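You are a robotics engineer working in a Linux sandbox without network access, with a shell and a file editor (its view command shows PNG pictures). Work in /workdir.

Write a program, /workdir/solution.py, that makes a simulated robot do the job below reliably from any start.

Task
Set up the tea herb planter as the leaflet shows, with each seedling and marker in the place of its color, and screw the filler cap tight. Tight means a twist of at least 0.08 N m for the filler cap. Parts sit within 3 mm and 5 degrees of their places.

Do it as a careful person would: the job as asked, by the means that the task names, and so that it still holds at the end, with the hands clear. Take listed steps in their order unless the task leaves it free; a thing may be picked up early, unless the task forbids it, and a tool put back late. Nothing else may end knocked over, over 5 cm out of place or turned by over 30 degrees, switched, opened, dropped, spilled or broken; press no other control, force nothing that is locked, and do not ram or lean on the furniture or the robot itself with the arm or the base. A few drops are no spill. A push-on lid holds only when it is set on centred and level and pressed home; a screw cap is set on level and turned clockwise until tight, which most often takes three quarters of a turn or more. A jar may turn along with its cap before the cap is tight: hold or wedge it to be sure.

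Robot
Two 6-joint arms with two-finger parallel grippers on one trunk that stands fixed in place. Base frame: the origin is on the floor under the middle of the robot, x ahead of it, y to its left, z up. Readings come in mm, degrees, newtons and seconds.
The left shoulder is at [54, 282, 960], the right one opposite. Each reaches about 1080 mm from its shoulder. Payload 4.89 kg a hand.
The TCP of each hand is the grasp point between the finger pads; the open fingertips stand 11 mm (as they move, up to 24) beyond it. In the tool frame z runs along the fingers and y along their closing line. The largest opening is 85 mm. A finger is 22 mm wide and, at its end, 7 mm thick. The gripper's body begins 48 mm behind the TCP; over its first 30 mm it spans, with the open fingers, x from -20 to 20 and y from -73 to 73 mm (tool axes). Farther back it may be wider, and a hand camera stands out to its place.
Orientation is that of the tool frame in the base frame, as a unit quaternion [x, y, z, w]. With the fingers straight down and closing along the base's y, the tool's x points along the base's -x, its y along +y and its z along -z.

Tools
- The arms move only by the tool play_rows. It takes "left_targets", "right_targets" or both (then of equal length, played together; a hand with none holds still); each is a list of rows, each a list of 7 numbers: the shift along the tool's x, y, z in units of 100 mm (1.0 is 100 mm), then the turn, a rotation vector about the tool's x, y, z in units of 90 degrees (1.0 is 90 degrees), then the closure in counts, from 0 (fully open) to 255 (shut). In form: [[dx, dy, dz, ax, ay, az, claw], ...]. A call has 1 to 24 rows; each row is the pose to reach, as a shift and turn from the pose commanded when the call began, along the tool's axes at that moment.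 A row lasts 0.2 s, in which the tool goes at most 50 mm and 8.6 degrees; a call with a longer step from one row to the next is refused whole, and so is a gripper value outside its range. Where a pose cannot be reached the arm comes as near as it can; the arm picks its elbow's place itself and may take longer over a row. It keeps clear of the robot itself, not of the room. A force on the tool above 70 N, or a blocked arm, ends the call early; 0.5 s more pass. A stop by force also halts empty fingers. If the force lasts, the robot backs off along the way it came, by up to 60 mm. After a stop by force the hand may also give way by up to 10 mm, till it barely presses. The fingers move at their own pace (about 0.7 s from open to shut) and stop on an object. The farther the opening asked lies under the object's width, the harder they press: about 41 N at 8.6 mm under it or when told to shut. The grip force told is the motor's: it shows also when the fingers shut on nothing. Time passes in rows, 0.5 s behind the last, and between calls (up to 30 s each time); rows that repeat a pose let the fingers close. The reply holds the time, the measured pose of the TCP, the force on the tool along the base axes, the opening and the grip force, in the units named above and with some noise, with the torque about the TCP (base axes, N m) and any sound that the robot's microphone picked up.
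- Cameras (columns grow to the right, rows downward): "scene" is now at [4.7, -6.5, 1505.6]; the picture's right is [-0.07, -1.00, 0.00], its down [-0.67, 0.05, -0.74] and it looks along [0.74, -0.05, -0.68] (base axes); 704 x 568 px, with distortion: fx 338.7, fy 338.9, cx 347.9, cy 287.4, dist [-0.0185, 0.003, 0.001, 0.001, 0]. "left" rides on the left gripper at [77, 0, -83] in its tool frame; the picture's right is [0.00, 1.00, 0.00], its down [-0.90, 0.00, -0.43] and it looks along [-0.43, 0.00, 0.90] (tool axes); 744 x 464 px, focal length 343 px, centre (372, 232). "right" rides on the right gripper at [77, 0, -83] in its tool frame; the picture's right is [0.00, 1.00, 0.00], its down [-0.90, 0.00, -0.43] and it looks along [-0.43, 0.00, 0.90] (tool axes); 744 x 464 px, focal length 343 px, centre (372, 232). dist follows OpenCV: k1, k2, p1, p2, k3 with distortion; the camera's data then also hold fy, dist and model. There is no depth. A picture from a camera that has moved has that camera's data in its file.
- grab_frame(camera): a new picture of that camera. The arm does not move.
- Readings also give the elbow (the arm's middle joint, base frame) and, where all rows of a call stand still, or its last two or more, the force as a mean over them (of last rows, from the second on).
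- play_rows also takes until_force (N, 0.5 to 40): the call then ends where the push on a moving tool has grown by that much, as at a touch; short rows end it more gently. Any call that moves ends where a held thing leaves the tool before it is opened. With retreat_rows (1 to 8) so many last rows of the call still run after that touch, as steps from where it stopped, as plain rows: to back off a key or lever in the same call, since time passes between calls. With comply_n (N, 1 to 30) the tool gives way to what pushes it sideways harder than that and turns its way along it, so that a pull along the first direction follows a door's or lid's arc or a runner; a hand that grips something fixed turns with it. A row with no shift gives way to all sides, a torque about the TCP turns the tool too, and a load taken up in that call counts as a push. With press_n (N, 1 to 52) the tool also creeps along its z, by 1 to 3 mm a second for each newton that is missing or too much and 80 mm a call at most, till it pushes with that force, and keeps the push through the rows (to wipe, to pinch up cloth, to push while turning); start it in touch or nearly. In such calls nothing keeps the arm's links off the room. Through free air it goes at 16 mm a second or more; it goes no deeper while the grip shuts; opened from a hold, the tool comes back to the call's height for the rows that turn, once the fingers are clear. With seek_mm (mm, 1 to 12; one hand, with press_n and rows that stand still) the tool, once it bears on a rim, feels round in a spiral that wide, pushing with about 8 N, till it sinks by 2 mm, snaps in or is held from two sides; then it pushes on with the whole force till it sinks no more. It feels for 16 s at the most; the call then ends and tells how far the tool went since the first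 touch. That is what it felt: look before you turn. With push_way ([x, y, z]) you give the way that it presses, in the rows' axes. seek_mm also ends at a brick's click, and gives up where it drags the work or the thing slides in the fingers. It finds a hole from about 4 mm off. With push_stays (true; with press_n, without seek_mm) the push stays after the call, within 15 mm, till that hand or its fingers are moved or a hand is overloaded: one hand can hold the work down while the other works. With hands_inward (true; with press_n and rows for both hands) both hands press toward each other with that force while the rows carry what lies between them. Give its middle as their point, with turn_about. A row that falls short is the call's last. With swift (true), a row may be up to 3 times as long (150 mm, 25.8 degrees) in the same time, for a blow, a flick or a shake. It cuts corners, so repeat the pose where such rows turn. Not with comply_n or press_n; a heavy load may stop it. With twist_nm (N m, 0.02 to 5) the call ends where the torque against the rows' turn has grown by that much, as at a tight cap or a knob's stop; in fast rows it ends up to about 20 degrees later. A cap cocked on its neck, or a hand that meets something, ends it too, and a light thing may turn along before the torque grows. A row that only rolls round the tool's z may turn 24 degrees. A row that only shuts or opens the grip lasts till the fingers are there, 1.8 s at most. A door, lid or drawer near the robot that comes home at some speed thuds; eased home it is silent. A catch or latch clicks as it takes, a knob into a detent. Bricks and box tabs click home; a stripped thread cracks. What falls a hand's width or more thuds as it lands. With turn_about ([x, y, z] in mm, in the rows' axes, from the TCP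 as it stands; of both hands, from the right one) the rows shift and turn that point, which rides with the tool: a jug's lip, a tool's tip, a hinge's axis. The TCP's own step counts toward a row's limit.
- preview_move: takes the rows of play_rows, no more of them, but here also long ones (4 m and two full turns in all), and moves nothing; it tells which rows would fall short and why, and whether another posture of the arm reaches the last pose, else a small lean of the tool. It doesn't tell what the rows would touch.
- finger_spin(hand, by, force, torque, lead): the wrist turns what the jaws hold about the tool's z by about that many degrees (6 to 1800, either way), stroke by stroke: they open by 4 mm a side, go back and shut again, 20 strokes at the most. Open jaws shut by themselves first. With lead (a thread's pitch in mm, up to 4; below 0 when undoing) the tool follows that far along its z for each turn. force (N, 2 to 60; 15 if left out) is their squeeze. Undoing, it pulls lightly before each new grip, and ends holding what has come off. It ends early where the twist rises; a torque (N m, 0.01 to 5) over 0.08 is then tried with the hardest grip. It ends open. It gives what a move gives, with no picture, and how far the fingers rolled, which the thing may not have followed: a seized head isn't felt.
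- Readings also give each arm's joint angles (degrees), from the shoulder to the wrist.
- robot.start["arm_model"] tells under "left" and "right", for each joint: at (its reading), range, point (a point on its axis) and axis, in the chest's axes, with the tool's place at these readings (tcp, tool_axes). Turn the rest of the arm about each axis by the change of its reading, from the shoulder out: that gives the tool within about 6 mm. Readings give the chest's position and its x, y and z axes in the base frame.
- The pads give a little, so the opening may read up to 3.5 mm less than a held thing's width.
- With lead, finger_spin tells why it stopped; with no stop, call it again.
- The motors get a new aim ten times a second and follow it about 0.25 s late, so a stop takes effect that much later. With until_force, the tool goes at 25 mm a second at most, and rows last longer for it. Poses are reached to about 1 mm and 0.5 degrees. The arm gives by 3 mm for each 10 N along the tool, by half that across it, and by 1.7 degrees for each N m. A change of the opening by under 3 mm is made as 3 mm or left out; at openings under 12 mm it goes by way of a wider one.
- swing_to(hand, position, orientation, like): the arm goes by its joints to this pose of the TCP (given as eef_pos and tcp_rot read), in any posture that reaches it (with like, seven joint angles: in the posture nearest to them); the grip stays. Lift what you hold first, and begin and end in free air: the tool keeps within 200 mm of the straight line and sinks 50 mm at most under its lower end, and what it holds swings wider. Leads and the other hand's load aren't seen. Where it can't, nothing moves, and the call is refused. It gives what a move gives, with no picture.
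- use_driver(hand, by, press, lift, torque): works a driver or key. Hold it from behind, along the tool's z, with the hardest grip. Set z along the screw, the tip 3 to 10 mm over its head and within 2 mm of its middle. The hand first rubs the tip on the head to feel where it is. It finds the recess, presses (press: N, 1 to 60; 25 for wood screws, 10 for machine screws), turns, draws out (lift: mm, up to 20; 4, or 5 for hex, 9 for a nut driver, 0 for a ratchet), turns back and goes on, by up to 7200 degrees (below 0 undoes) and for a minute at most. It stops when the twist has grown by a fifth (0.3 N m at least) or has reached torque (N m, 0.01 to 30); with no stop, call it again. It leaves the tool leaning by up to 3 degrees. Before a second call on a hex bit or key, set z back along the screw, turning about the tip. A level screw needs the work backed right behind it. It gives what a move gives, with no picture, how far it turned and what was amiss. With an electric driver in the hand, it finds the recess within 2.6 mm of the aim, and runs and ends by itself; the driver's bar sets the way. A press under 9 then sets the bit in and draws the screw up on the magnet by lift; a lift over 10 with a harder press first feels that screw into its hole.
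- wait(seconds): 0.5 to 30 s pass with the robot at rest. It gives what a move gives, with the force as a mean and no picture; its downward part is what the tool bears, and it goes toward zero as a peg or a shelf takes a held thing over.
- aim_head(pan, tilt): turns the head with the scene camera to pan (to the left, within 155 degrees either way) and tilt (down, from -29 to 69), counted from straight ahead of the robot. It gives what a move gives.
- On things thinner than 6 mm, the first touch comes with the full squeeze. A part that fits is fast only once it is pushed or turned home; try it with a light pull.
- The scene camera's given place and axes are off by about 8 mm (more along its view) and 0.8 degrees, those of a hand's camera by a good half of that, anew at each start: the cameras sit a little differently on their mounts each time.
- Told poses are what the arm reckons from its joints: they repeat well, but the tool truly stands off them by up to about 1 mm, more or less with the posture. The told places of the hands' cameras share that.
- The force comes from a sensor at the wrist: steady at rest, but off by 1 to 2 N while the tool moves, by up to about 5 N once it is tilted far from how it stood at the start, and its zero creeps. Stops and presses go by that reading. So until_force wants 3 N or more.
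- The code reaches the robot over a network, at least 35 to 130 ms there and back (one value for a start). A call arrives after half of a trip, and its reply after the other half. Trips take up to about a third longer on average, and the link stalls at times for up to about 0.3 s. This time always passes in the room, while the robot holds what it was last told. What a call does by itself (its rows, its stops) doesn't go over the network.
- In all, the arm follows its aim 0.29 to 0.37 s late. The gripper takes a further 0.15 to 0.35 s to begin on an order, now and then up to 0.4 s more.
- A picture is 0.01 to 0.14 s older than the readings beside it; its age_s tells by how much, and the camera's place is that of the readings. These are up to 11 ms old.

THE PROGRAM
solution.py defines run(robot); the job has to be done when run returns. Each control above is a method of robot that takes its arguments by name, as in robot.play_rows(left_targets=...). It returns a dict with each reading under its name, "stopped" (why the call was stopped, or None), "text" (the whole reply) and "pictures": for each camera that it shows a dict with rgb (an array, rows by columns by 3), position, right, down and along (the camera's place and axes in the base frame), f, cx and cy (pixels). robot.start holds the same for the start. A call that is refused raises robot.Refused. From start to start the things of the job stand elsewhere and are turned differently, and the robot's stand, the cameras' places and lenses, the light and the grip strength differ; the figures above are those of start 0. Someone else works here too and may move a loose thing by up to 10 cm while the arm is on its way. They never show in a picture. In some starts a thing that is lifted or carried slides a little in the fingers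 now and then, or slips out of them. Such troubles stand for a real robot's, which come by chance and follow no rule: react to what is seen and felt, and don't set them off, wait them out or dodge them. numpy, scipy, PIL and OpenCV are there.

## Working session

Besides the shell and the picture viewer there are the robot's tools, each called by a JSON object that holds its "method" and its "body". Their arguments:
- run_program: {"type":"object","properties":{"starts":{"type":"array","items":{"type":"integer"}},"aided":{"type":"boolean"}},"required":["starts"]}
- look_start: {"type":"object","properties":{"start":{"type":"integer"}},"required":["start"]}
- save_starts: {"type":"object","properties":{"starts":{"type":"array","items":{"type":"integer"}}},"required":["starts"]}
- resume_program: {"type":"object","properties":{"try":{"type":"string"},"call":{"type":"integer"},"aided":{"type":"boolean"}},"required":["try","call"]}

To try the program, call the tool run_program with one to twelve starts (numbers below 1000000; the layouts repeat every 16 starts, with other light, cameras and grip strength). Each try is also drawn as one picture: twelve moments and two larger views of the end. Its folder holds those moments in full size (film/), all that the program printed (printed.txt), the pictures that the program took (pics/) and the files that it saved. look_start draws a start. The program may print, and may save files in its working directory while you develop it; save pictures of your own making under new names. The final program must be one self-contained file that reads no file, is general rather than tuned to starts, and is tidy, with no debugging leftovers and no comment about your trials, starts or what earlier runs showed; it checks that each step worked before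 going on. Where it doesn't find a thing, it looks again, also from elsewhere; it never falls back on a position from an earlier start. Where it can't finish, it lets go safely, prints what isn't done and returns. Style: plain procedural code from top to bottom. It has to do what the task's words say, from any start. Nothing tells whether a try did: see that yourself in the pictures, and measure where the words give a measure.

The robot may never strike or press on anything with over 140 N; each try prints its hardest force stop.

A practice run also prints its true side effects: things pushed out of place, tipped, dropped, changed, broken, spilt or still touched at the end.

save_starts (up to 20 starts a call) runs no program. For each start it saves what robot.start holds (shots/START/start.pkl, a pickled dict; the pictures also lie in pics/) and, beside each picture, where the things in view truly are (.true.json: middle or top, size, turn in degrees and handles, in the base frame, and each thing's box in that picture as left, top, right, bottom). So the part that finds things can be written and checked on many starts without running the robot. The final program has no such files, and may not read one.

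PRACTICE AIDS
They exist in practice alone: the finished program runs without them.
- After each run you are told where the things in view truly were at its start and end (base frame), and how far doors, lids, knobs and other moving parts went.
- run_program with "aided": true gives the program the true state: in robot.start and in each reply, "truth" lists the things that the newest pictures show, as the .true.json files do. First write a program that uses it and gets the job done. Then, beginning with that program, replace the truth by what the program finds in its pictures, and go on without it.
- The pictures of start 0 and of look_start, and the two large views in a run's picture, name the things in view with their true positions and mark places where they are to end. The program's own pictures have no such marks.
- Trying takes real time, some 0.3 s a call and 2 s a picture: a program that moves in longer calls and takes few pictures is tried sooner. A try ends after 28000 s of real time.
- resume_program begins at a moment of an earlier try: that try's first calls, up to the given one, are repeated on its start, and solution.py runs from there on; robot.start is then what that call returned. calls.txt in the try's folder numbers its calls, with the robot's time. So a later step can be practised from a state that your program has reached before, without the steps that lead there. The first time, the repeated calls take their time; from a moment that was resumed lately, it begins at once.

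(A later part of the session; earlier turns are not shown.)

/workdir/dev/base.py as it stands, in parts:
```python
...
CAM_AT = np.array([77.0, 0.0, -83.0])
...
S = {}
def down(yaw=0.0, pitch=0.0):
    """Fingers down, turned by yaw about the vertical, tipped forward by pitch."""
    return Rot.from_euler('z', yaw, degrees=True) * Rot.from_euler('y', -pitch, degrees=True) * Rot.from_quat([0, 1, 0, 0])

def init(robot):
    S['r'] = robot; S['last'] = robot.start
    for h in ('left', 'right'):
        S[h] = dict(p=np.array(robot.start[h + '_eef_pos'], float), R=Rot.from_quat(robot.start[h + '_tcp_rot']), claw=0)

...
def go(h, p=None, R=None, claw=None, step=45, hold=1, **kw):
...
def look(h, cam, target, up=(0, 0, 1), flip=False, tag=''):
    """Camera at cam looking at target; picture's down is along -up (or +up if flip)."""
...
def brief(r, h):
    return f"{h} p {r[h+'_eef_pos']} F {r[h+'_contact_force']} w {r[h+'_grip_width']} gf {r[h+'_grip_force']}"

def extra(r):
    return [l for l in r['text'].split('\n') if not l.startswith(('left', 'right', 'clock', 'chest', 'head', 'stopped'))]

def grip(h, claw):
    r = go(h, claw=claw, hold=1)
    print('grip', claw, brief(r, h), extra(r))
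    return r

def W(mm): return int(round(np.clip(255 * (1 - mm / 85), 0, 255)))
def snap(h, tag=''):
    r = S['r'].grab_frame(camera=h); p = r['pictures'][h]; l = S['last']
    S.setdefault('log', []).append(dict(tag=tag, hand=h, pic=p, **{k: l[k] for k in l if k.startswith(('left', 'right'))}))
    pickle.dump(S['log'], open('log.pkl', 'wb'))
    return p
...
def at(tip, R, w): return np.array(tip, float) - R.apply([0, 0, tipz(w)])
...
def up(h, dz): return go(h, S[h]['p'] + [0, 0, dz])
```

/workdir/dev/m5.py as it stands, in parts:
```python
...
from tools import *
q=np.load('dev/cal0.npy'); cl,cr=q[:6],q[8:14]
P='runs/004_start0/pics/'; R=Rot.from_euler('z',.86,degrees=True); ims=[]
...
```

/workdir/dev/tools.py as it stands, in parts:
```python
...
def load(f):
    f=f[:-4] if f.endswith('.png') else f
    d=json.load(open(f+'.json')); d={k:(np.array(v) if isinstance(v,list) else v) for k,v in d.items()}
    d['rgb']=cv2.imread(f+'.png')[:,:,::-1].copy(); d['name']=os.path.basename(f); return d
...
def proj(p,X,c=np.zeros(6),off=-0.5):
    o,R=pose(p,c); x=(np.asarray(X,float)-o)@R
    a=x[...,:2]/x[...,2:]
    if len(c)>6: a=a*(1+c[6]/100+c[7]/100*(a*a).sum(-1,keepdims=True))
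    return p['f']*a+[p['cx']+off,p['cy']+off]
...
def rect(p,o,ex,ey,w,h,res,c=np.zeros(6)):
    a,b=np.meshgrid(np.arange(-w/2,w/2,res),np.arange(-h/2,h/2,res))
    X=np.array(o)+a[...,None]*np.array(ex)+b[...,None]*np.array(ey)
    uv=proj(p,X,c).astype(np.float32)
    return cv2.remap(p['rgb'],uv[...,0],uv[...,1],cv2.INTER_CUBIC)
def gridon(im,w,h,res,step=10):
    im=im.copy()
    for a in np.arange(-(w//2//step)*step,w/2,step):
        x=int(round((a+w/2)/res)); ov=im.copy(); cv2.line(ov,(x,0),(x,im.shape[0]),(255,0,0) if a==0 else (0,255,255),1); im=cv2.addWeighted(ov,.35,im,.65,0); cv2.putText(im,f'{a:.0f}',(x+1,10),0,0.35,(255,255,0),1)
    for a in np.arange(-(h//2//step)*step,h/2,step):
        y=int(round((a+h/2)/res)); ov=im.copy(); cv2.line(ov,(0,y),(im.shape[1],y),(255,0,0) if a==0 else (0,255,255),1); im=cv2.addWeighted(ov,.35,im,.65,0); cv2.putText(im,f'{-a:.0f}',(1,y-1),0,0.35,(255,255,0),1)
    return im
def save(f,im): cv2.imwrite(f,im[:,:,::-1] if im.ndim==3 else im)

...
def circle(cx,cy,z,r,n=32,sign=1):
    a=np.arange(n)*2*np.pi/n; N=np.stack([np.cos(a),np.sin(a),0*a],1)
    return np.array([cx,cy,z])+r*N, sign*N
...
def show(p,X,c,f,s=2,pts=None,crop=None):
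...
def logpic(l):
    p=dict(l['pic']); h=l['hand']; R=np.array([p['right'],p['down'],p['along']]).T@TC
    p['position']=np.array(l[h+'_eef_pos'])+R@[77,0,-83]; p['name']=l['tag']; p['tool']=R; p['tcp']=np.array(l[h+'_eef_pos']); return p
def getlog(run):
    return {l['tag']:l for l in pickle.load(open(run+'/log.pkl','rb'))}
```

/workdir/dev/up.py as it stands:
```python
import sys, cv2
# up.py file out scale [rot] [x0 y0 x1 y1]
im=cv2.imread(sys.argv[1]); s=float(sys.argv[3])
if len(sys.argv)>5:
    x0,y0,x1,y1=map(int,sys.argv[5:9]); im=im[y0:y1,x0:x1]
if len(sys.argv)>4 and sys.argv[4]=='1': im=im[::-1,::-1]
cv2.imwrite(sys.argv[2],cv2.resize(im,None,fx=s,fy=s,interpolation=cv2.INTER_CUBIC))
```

View /workdir/v/a.png

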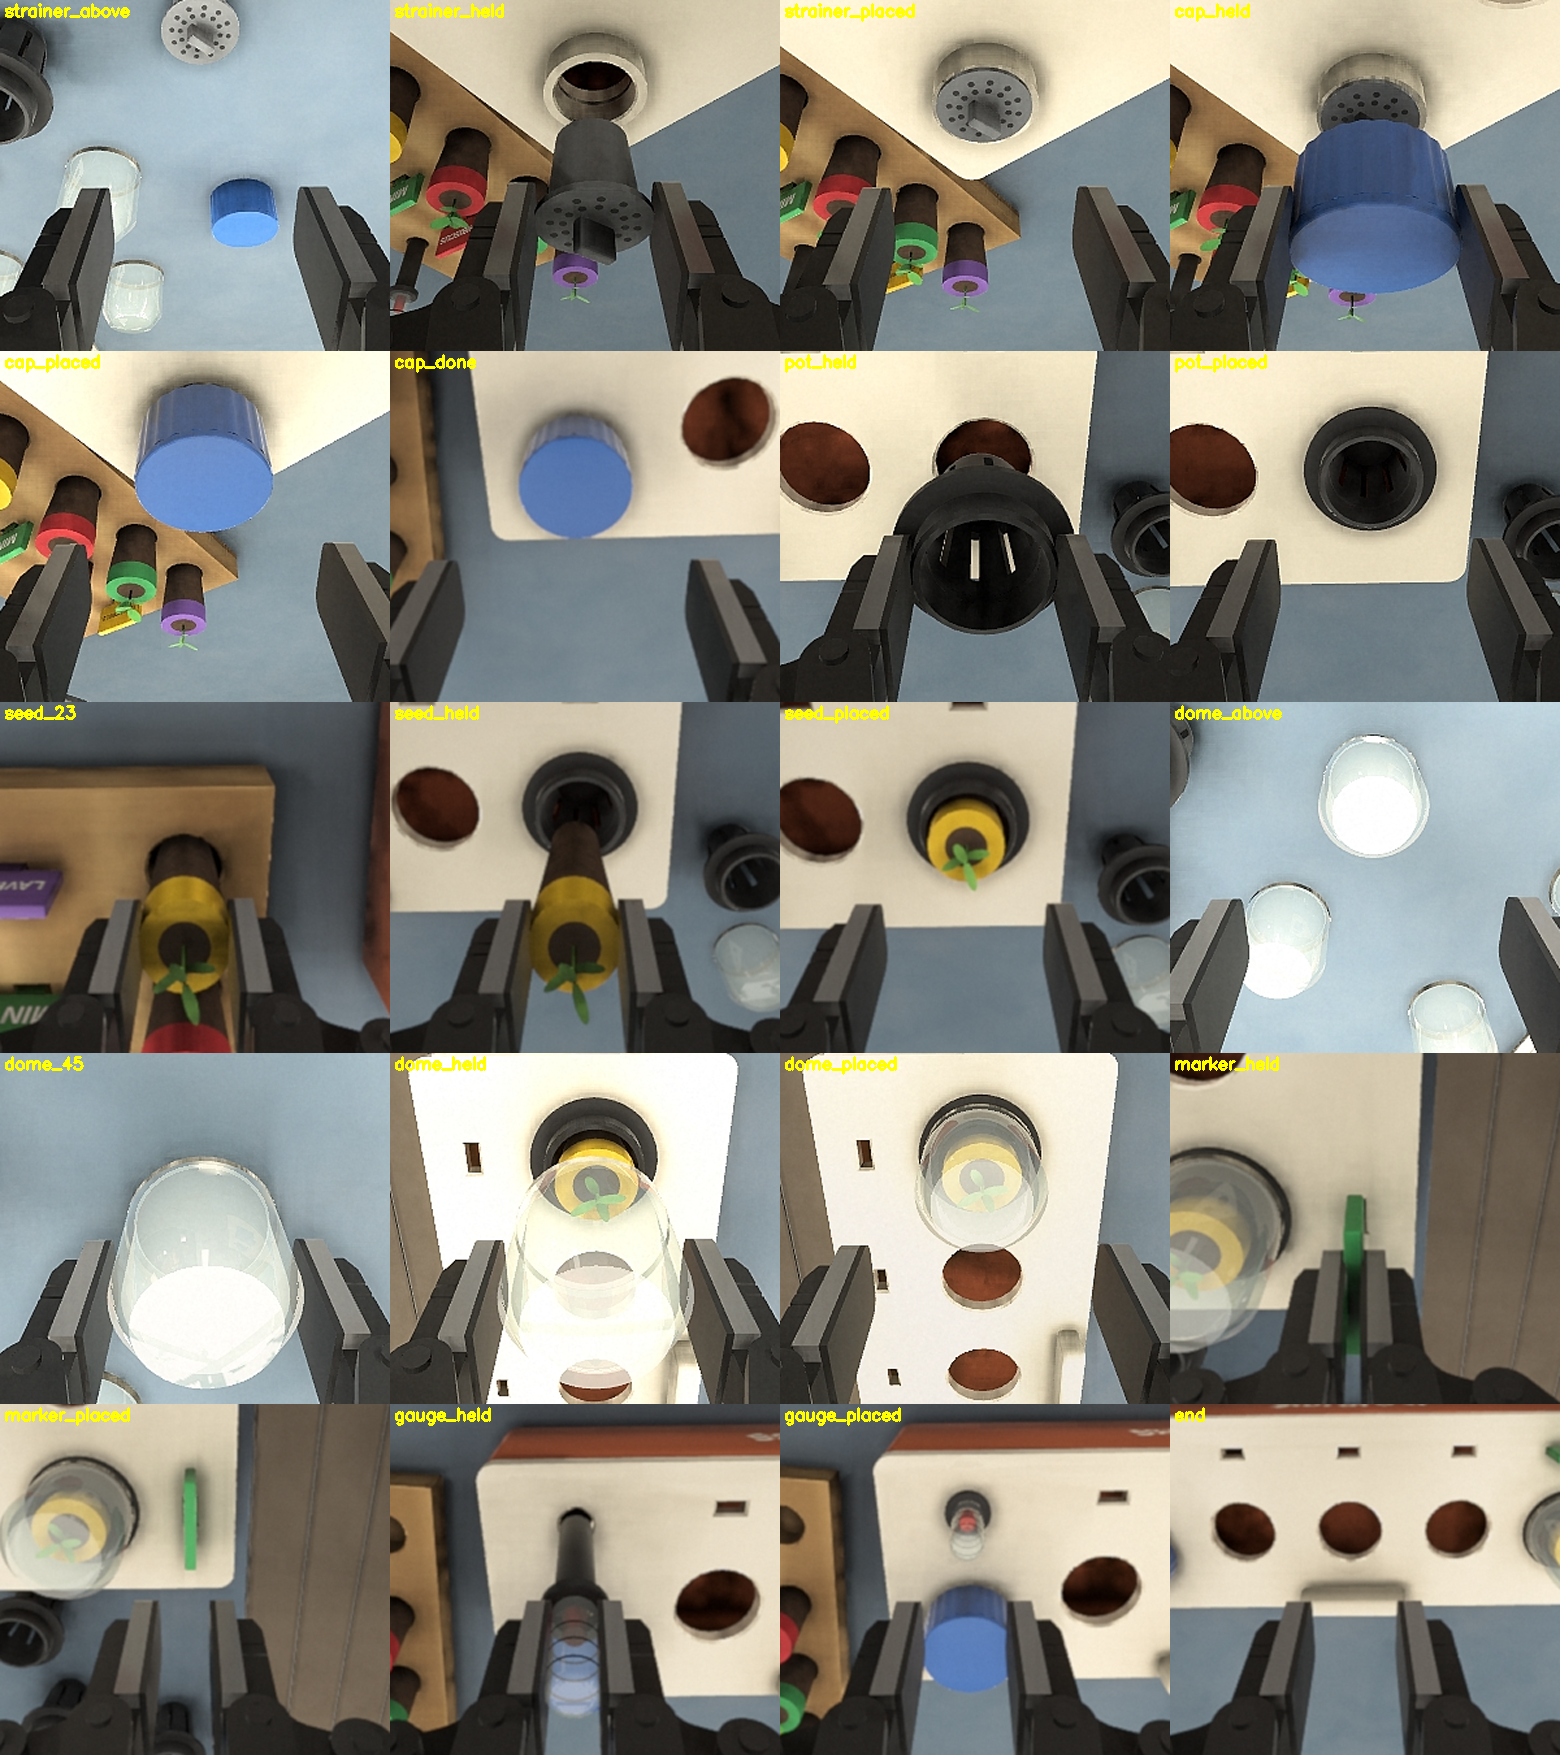

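```bash
cd /workdir; cat > dev/m6.py <<'E'
import sys,warnings; sys.path.insert(0,'dev'); warnings.simplefilter('ignore')
from tools import *
q=np.load('dev/cal0.npy'); cl,cr=q[:6],q[8:14]
L=getlog(sys.argv[1]); ims=[]
for t in sys.argv[2:]:
    p=logpic(L[t]); c=cl if L[t]['hand']=='left' else cr
    row=[]
    for z in (848,858):
        X=np.vstack([circle(757.3,-203.5,z,23,40)[0],circle(757.3,-203.5,z-27,23,40)[0]]); u=proj(p,X,c).mean(0).astype(int)
        im=show(p,X,c,None,3,crop=(u[0]-65,u[1]-75,u[0]+65,u[1]+75)); cv2.putText(im,f'{t} {z}',(4,16),0,.6,(255,255,0),2); row.append(im)
    ims.append(np.vstack(row))
save('v/a.png',np.hstack(ims))
E
python3 dev/m6.py runs/006_start0 cap_placed cap_right cap_done gauge_placed; grep -n finger_spin runs/006_start0/calls.txt
```

```text
219:219 384.4 s finger_spin
```

View /workdir/v/a.png

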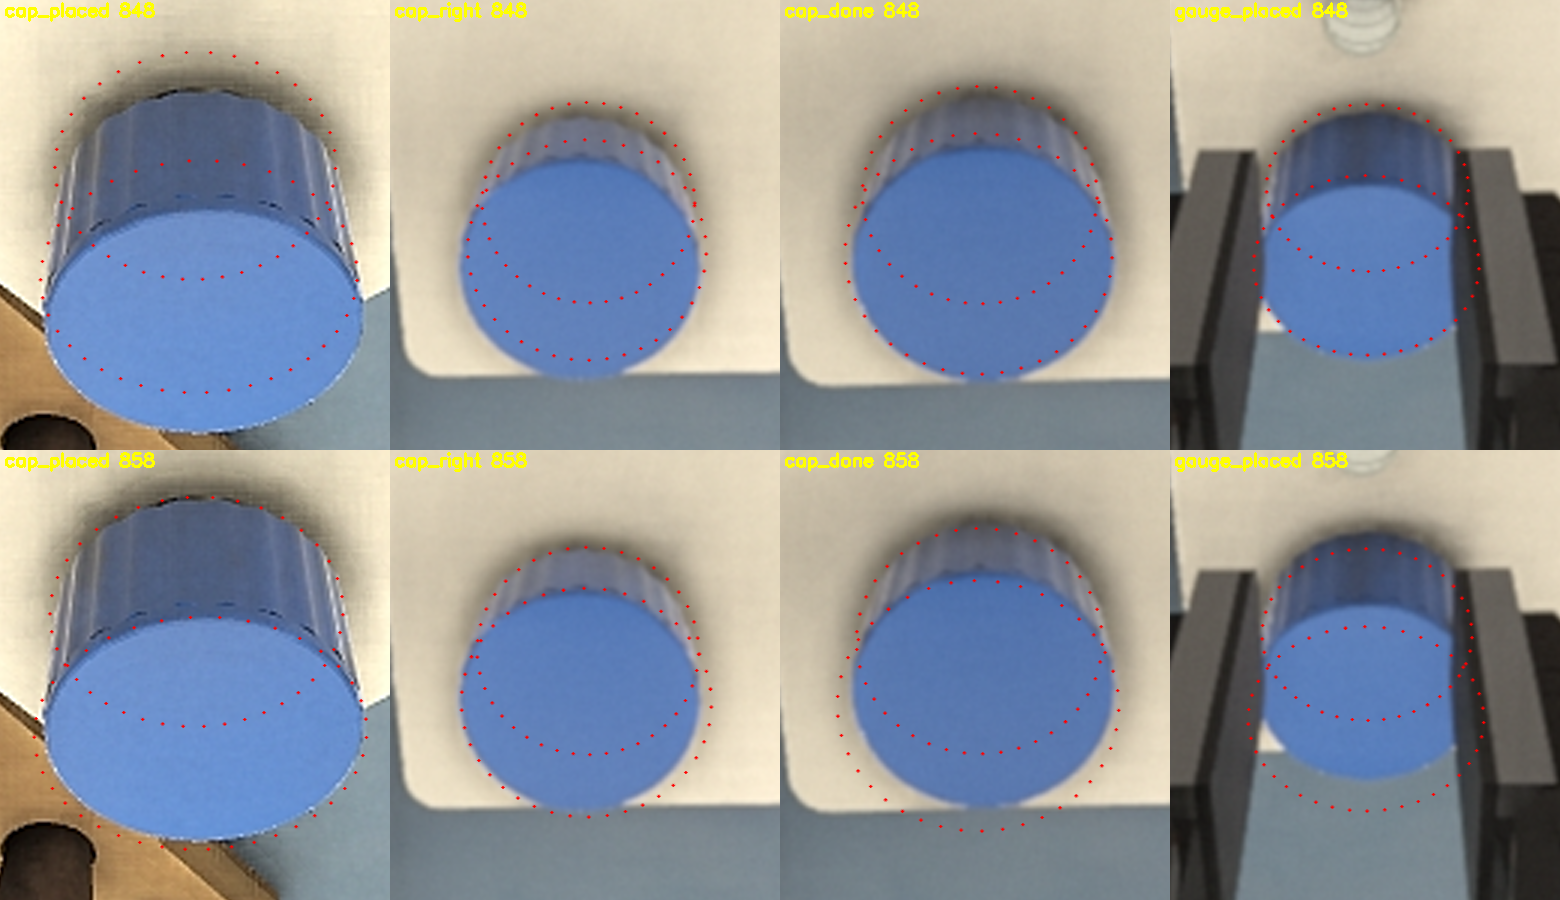

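```bash
cd /workdir; cat dev/base.py > solution.py; cat >> solution.py <<'E'

def sync(r, h):
    S['last'] = r; S[h]['p'] = np.array(r[h + '_eef_pos']); S[h]['R'] = Rot.from_quat(r[h + '_tcp_rot']); S[h]['claw'] = W(r[h + '_grip_width'])
def run(robot):
    init(robot); h = 'right'; sync(robot.start, h)
    r = robot.finger_spin(hand=h, by=720, force=20, torque=0.25, lead=3); print(brief(r, h), r['stopped'], extra(r), r[h + '_tcp_rot'], r[h + '_wrist_torque'])
    sync(r, h)
    grip(h, W(40)); print(S['last'][h + '_wrist_torque'])
    for k in range(3):
        rows = [[0, 0, 0, 0, 0, a / 90, W(40)] for a in np.arange(2, 31, 2)]
        r = robot.play_rows(right_targets=rows, twist_nm=0.2); print(brief(r, h), r['stopped'], extra(r), r[h + '_tcp_rot'], r[h + '_wrist_torque'])
        r = robot.wait(seconds=0.5); print(r[h + '_wrist_torque'])
        if k == 1: break
    sync(r, h); grip(h, W(62)); go(h, [757, -203, 930], down()); snap(h, 'cap_done')
    go(h, [700, -203, 900], down()); snap(h, 'cap_done2')
E
```

```text
(no output)
```

{"method": "resume_program", "body": {"try": "runs/006_start0", "call": 219}}

```text
start 0: the program ran to its end; ended at 408 s after 11 calls; force stops 0; side effects: none; picture: runs/007_start0/film.png
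truly, at the start (base frame, mm): planter trough middle [953.0, -47.0, 776.0], turned -91.0 degrees; planter deck middle [746.0, -75.0, 758.0], turned -89.0 degrees; filler strainer middle [765.0, 356.0, 760.0], turned -127.0 degrees; net pot middle [720.0, 181.0, 766.0], turned -98.0 degrees; net pot middle [706.0, 289.0, 766.0], turned -87.0 degrees; net pot middle [800.0, 172.0, 766.0], turned -100.0 degrees; net pot middle [790.0, 263.0, 766.0], turned -92.0 degrees; mint seedling middle [840.0, -329.0, 784.0], turned -95.0 degrees; chamomile seedling middle [728.0, -319.0, 784.0], turned -95.0 degrees; lavender seedling middle [895.0, -333.0, 784.0], turned -95.0 degrees; hibiscus seedling middle [784.0, -324.0, 784.0], turned -95.0 degrees; seedling dome middle [891.0, 197.0, 763.0], turned -98.0 degrees; seedling dome middle [891.0, 294.0, 763.0], turned -85.0 degrees; seedling dome middle [1013.0, 182.0, 763.0], turned -112.0 degrees; seedling dome middle [1034.0, 302.0, 763.0], turned -89.0 degrees; mint marker middle [779.0, -387.0, 767.0], turned -95.0 degrees
truly, at the end (base frame, mm): planter trough middle [746.0, -63.0, 776.0], turned -95.0 degrees; planter deck middle [745.0, -63.0, 822.0], turned -95.0 degrees; net pot middle [720.0, 181.0, 766.0], turned -98.0 degrees; net pot middle [706.0, 289.0, 766.0], turned -87.0 degrees; net pot middle [800.0, 172.0, 766.0], turned -100.0 degrees; net pot middle [790.0, 263.0, 766.0], turned -92.0 degrees; mint seedling middle [839.0, -328.0, 784.0], turned -95.0 degrees; chamomile seedling middle [728.0, -319.0, 784.0], turned -94.0 degrees; lavender seedling middle [895.0, -332.0, 784.0], turned -95.0 degrees; hibiscus seedling middle [784.0, -323.0, 784.0], turned -95.0 degrees; seedling dome middle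 [891.0, 197.0, 763.0], turned -98.0 degrees; seedling dome middle [891.0, 294.0, 763.0], turned -85.0 degrees; seedling dome middle [1013.0, 182.0, 763.0], turned -112.0 degrees; seedling dome middle [1034.0, 302.0, 763.0], turned -89.0 degrees; mint marker middle [779.0, -386.0, 767.0], turned -95.0 degrees; chamomile marker middle [890.0, -395.0, 767.0], turned -95.0 degrees
right p [758.7, -203.0, 856.4] F [0.1, -0.1, 0.5] w 67.5 gf 0.1 the twist at the wrist rose to the torque asked for ['fingers rolled: 7.0', 'strokes: 2'] [0.077, 0.997, 0.004, 0.005] [-0.01, 0.02, -0.02]
grip 135 right p [758.7, -203.0, 856.5] F [0.0, 0.0, 0.5] w 44.4 gf 17.5 []
[-0.02, -0.01, -0.01]
right p [758.6, -203.0, 856.4] F [0.4, 0.0, 0.3] w 44.4 gf 17.3 stopped in row 4 (right hand): the torque grew by the amount asked; the commanded pose is now the measured one [] [0.11, 0.994, 0.004, 0.005] [0.0, 0.01, -0.17]
[0.01, 0.04, -0.17]
right p [758.4, -203.1, 856.4] F [0.0, -0.1, 0.3] w 44.4 gf 17.7 stopped in row 3 (right hand): the torque grew by the amount asked; the commanded pose is now the measured one [] [0.123, 0.992, 0.003, 0.005] [0.0, 0.0, -0.15]
[0.0, -0.02, -0.15]
grip 69 right p [758.4, -203.1, 856.4] F [-0.5, -0.1, 0.3] w 62.0 gf 0.1 []
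```

```bash
cd /workdir
cat dev/base.py > solution.py; cat >> solution.py <<'E'

def run(robot):
    init(robot)
    h = 'right'
    go(h, [700, -120, 1030], down(90))
    look('left', np.array([700, 200, 1060]), [700, -120, 1080], flip=True, tag='x')
    for w in (5, 20, 40, 60, 85):
        go(h, claw=W(w)); snap('left', f'w{w}')
    go(h, R=down(0), claw=W(40)); snap('left', 'edge')
    go(h, [700, -120, 950]); snap('left', 'wrist')
    go('left', [700, 300, 1000], down())
    for xy, ws in (((728, -319), (22,)), ((784, -323), (22, 19, 16)), ((840, -328), (22, 16, 12, 6, 0))):
        go(h, [*xy, 900], down(-5), W(50))
        go(h, at([*xy, 796], down(), 27), step=20)
        for w in ws: grip(h, W(w))
        grip(h, W(50)); up(h, 80)
    snap(h, 'seeds')
    h = 'left'
    for xy, ws, z, w0 in (((706, 289), (36, 33), 784, 41), ((790, 263), (33, 28, 0), 784, 41), ((891, 197), (43, 41), 762, 50), ((891, 294), (41, 36, 0), 762, 50)):
        go(h, [*xy, 880], down(0), W(w0 + 16))
        go(h, at([*xy, z], down(), w0), step=20)
        for w in ws: grip(h, W(w))
        grip(h, W(w0 + 16)); up(h, 80)
    go(h, [760, 250, 920]); snap(h, 'pots')
E
```

```text
(no output)
```

{"method": "resume_program", "body": {"try": "runs/005_start0", "call": 189}}

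```text
start 0: the program ran to its end; ended at 383 s after 68 calls; force stops 0; side effects: herb mint broken; herb hibiscus broken; picture: runs/008_start0/film.png
truly, at the start (base frame, mm): planter trough middle [953.0, -47.0, 776.0], turned -91.0 degrees; planter deck middle [746.0, -75.0, 758.0], turned -89.0 degrees; filler strainer middle [765.0, 356.0, 760.0], turned -127.0 degrees; net pot middle [720.0, 181.0, 766.0], turned -98.0 degrees; net pot middle [706.0, 289.0, 766.0], turned -87.0 degrees; net pot middle [800.0, 172.0, 766.0], turned -100.0 degrees; net pot middle [790.0, 263.0, 766.0], turned -92.0 degrees; mint seedling middle [840.0, -329.0, 784.0], turned -95.0 degrees; chamomile seedling middle [728.0, -319.0, 784.0], turned -95.0 degrees; lavender seedling middle [895.0, -333.0, 784.0], turned -95.0 degrees; hibiscus seedling middle [784.0, -324.0, 784.0], turned -95.0 degrees; seedling dome middle [891.0, 197.0, 763.0], turned -98.0 degrees; seedling dome middle [891.0, 294.0, 763.0], turned -85.0 degrees; seedling dome middle [1013.0, 182.0, 763.0], turned -112.0 degrees; seedling dome middle [1034.0, 302.0, 763.0], turned -89.0 degrees; mint marker middle [779.0, -387.0, 767.0], turned -95.0 degrees
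truly, at the end (base frame, mm): planter trough middle [733.0, -66.0, 776.0], turned -90.0 degrees; planter deck middle [733.0, -66.0, 822.0], turned -90.0 degrees; filler strainer middle [765.0, 356.0, 760.0], turned -127.0 degrees; net pot middle [720.0, 181.0, 766.0], turned -98.0 degrees; net pot middle [706.0, 288.0, 766.0], turned -86.0 degrees; net pot middle [800.0, 172.0, 766.0], turned -100.0 degrees; net pot middle [790.0, 262.0, 766.0], turned -92.0 degrees; mint seedling middle [840.0, -328.0, 784.0], turned -95.0 degrees; chamomile seedling middle [728.0, -319.0, 784.0], turned -94.0 degrees; lavender seedling middle [895.0, -332.0, 784.0], turned -95.0 degrees; hibiscus seedling middle [784.0, -323.0, 784.0], turned -95.0 degrees; seedling dome middle [891.0, 196.0, 763.0], turned -98.0 degrees; seedling dome middle [891.0, 293.0, 763.0], turned -85.0 degrees; seedling dome middle [1013.0, 182.0, 763.0], turned -112.0 degrees; seedling dome middle [1034.0, 302.0, 763.0], turned -89.0 degrees; mint marker middle [779.0, -386.0, 767.0], turned -95.0 degrees
grip 189 right p [728.5, -318.7, 819.7] F [0.2, -0.5, 2.0] w 24.0 gf 4.8 []
grip 105 right p [728.5, -318.7, 819.6] F [-0.1, -0.2, 0.7] w 50.4 gf 0.0 []
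grip 189 right p [784.5, -322.6, 820.5] F [-0.3, -0.2, 1.5] w 24.9 gf 7.5 []
grip 198 right p [784.5, -322.5, 820.6] F [-0.7, -0.2, 3.1] w 21.6 gf 10.7 []
grip 207 right p [784.5, -322.5, 820.6] F [-0.6, 0.0, 2.9] w 20.0 gf 13.4 []
grip 105 right p [784.6, -322.6, 819.5] F [-0.1, -0.2, -0.1] w 49.9 gf 0.0 []
grip 189 right p [840.6, -327.9, 821.1] F [-0.6, 0.5, 2.8] w 24.9 gf 7.3 []
grip 207 right p [840.5, -327.7, 821.3] F [-0.3, -0.3, 2.8] w 19.6 gf 11.2 []
grip 219 right p [840.5, -327.7, 821.3] F [-0.5, 0.2, 2.7] w 16.7 gf 16.8 []
grip 237 right p [840.4, -327.6, 821.3] F [-0.5, 0.3, 2.9] w 11.2 gf 22.4 []
grip 255 right p [840.4, -327.5, 821.3] F [-0.4, 0.0, 2.6] w 11.2 gf 37.1 []
grip 105 right p [840.3, -327.4, 820.2] F [-0.2, 0.2, 0.4] w 49.5 gf 0.0 []
grip 147 left p [706.5, 288.5, 806.4] F [0.0, -0.4, 0.7] w 39.2 gf 9.5 []
grip 156 left p [706.5, 288.5, 806.6] F [-0.1, -0.3, 0.2] w 38.1 gf 18.5 []
grip 84 left p [706.5, 288.6, 806.6] F [0.0, -0.6, 0.1] w 57.2 gf 0.0 []
grip 156 left p [790.4, 262.8, 806.7] F [-0.1, -0.3, 0.2] w 38.1 gf 19.1 []
grip 171 left p [790.4, 262.8, 806.9] F [-0.1, -0.4, 0.4] w 36.7 gf 34.9 []
grip 255 left p [790.4, 262.8, 806.9] F [-0.3, -0.4, 0.5] w 36.7 gf 34.4 []
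grip 84 left p [790.4, 262.8, 806.9] F [-0.3, -0.6, 0.1] w 57.6 gf 0.1 []
grip 126 left p [891.8, 196.7, 783.3] F [-0.3, -0.4, 0.4] w 47.5 gf 18.4 []
grip 132 left p [891.8, 196.7, 783.4] F [-0.2, -0.3, 0.4] w 47.5 gf 22.8 []
grip 57 left p [891.8, 196.7, 783.4] F [-0.1, -0.3, 0.1] w 66.4 gf 0.0 []
grip 132 left p [891.7, 293.9, 783.1] F [-0.3, -0.5, 0.1] w 47.5 gf 23.6 []
grip 147 left p [891.7, 293.9, 783.2] F [0.0, -0.4, 0.5] w 46.9 gf 36.9 []
grip 255 left p [891.7, 293.9, 783.2] F [0.0, -0.6, 0.4] w 46.9 gf 36.7 []
grip 57 left p [891.7, 293.9, 783.3] F [-0.1, -0.4, -0.1] w 66.9 gf 0.0 []
```

```bash
cd /workdir; cat > dev/m7.py <<'E'
import sys,warnings; sys.path.insert(0,'dev'); warnings.simplefilter('ignore')
from tools import *
q=np.load('dev/cal0.npy'); cl,cr=q[:6],q[8:14]
L=getlog('runs/008_start0'); ims=[]
def side(tag,o,w=200,h=200,res=.5):
    p=logpic(L[tag]); return gridon(rect(p,o,[-1,0,0],[0,0,-1],w,h,res,cl),w,h,res,20)
for t in ('w5','w20','w40','w60'): ims.append(side(t,np.array(L[t]['right_eef_pos'])+[0,0,60]))
a=np.hstack(ims)
b=np.hstack([side('w85',np.array(L['w85']['right_eef_pos'])+[0,0,60]),side('edge',np.array(L['edge']['right_eef_pos'])+[-20,0,60]),side('wrist',np.array(L['wrist']['right_eef_pos'])+[-40,0,160],400,200,.5)])
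save('v/a.png',np.vstack([a,b]))
E
python3 dev/m7.py
```

```text
(no output)
```

View /workdir/v/a.png

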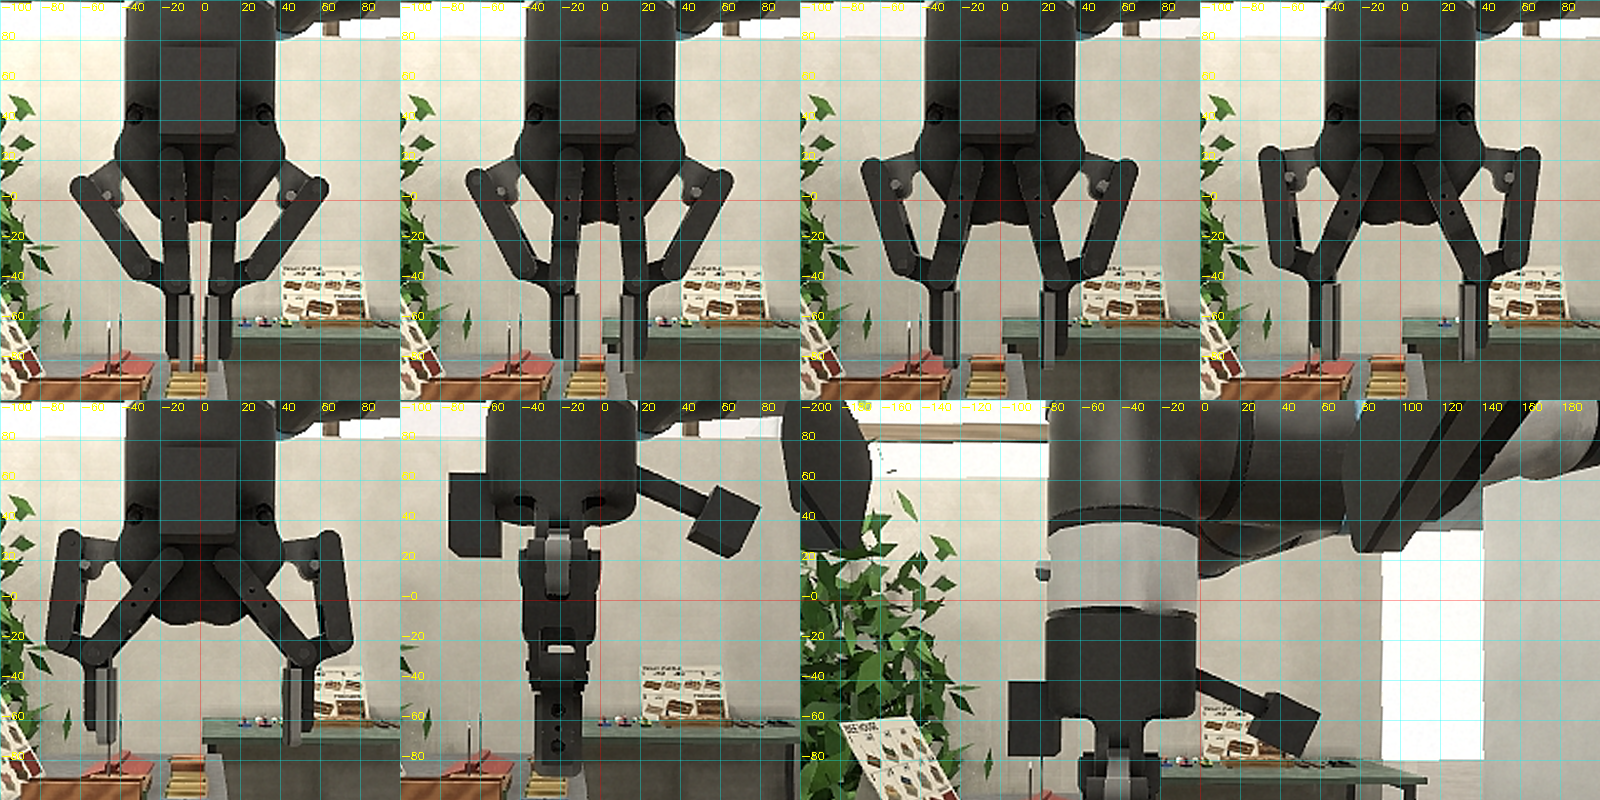

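```bash
cd /workdir
cat dev/base.py > solution.py; cat >> solution.py <<'E'

def turn(h, p, yaw, lean, w=85):
    y0, l0 = S[h].get('yl', (0, 0)); n = int(abs(yaw - y0) // 100) + 1; p0 = S[h]['p']
    for k in range(1, n + 1):
        go(h, p0 + (np.array(p) - p0) * k / n, down(y0 + (yaw - y0) * k / n, l0 + (lean - l0) * k / n), W(w))
    S[h]['yl'] = (yaw, lean)
def aim(h, target, dist, yaw, lean, tag):
    R = down(yaw, lean); a = R.apply([-0.52, 0, 0.854]) if 0 else R.apply([-0.30, 0, 0.954])
    turn(h, np.array(target, float) - a * dist - R.apply(CAM_AT), yaw, lean); snap(h, tag)
def run(robot):
    init(robot); T = {}
    for t in robot.start['truth']: T.setdefault(t['name'], []).append(t)
    pickle.dump(T, open('truth.pkl', 'wb'))
    D = np.array(T['planter deck'][0]['centre'][:2] + [756.])
    turn('right', [620, -400, 1040], 0, 0)
    h = 'left'
    turn(h, [740, 200, 1040], 0, 0); snap(h, 'L1')
    turn(h, [860, 260, 1000], 0, 14); snap(h, 'L2')
    for n, zt, w in (('net pot', 784, 60), ('filler strainer', 765, 52)):
        turn(h, T[n][0]['centre'][:2] + [zt + 22 + 70], 0, 0, w); snap(h, 'hover ' + n)
    turn(h, [750, 200, 950], 0, 0)
    aim(h, D + [0, 40, 0], 240, 0, 15, 'Lc1')
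    aim(h, D + [0, 60, 0], 230, 70, 0, 'Lc2')
    aim(h, D + [0, 90, 0], 200, -30, 0, 'Lc3')
    aim(h, D + [0, 20, 0], 240, -110, 0, 'Lc4')
    turn(h, [800, 250, 950], -165, -10)
    for k, t in enumerate(sorted(T['seedling dome'], key=lambda t: t['centre'][0])[1:]):
        x, y = t['centre'][:2]; psi = np.degrees(np.arctan2(y - 420, x - 60)) + 8.5
        R = down(psi - 180 + 12, -45)
        turn(h, np.array([x, y, 790]) - R.apply([0, 0, 85]), psi - 168, -45, 68); snap(h, f'hover dome{k}')
    turn(h, [800, 300, 950], -165, -30); turn(h, [650, 400, 1040], -90, 0)
    h = 'right'
    turn(h, [760, -280, 1040], 0, 0); snap(h, 'R1')
    turn(h, [830, -200, 1000], 0, 14); snap(h, 'R2')
    t = T['mint marker'][0]
    turn(h, t['centre'][:2] + [900], t['yaw'] + 180, 0, 25); snap(h, 'hover marker')
    t = T['hibiscus seedling'][0]
    turn(h, t['centre'][:2] + [900], t['yaw'] + 90, 0, 50); snap(h, 'hover seedling')
    turn(h, [750, -250, 950], 0, 0)
    aim(h, D + [0, -40, 0], 240, 0, 15, 'Rc1')
    aim(h, D + [0, -60, 0], 230, -70, 0, 'Rc2')
    aim(h, D + [0, -90, 0], 200, 30, 0, 'Rc3')
    aim(h, D + [0, -20, 0], 240, 110, 0, 'Rc4')
E
```

```text
(no output)
```

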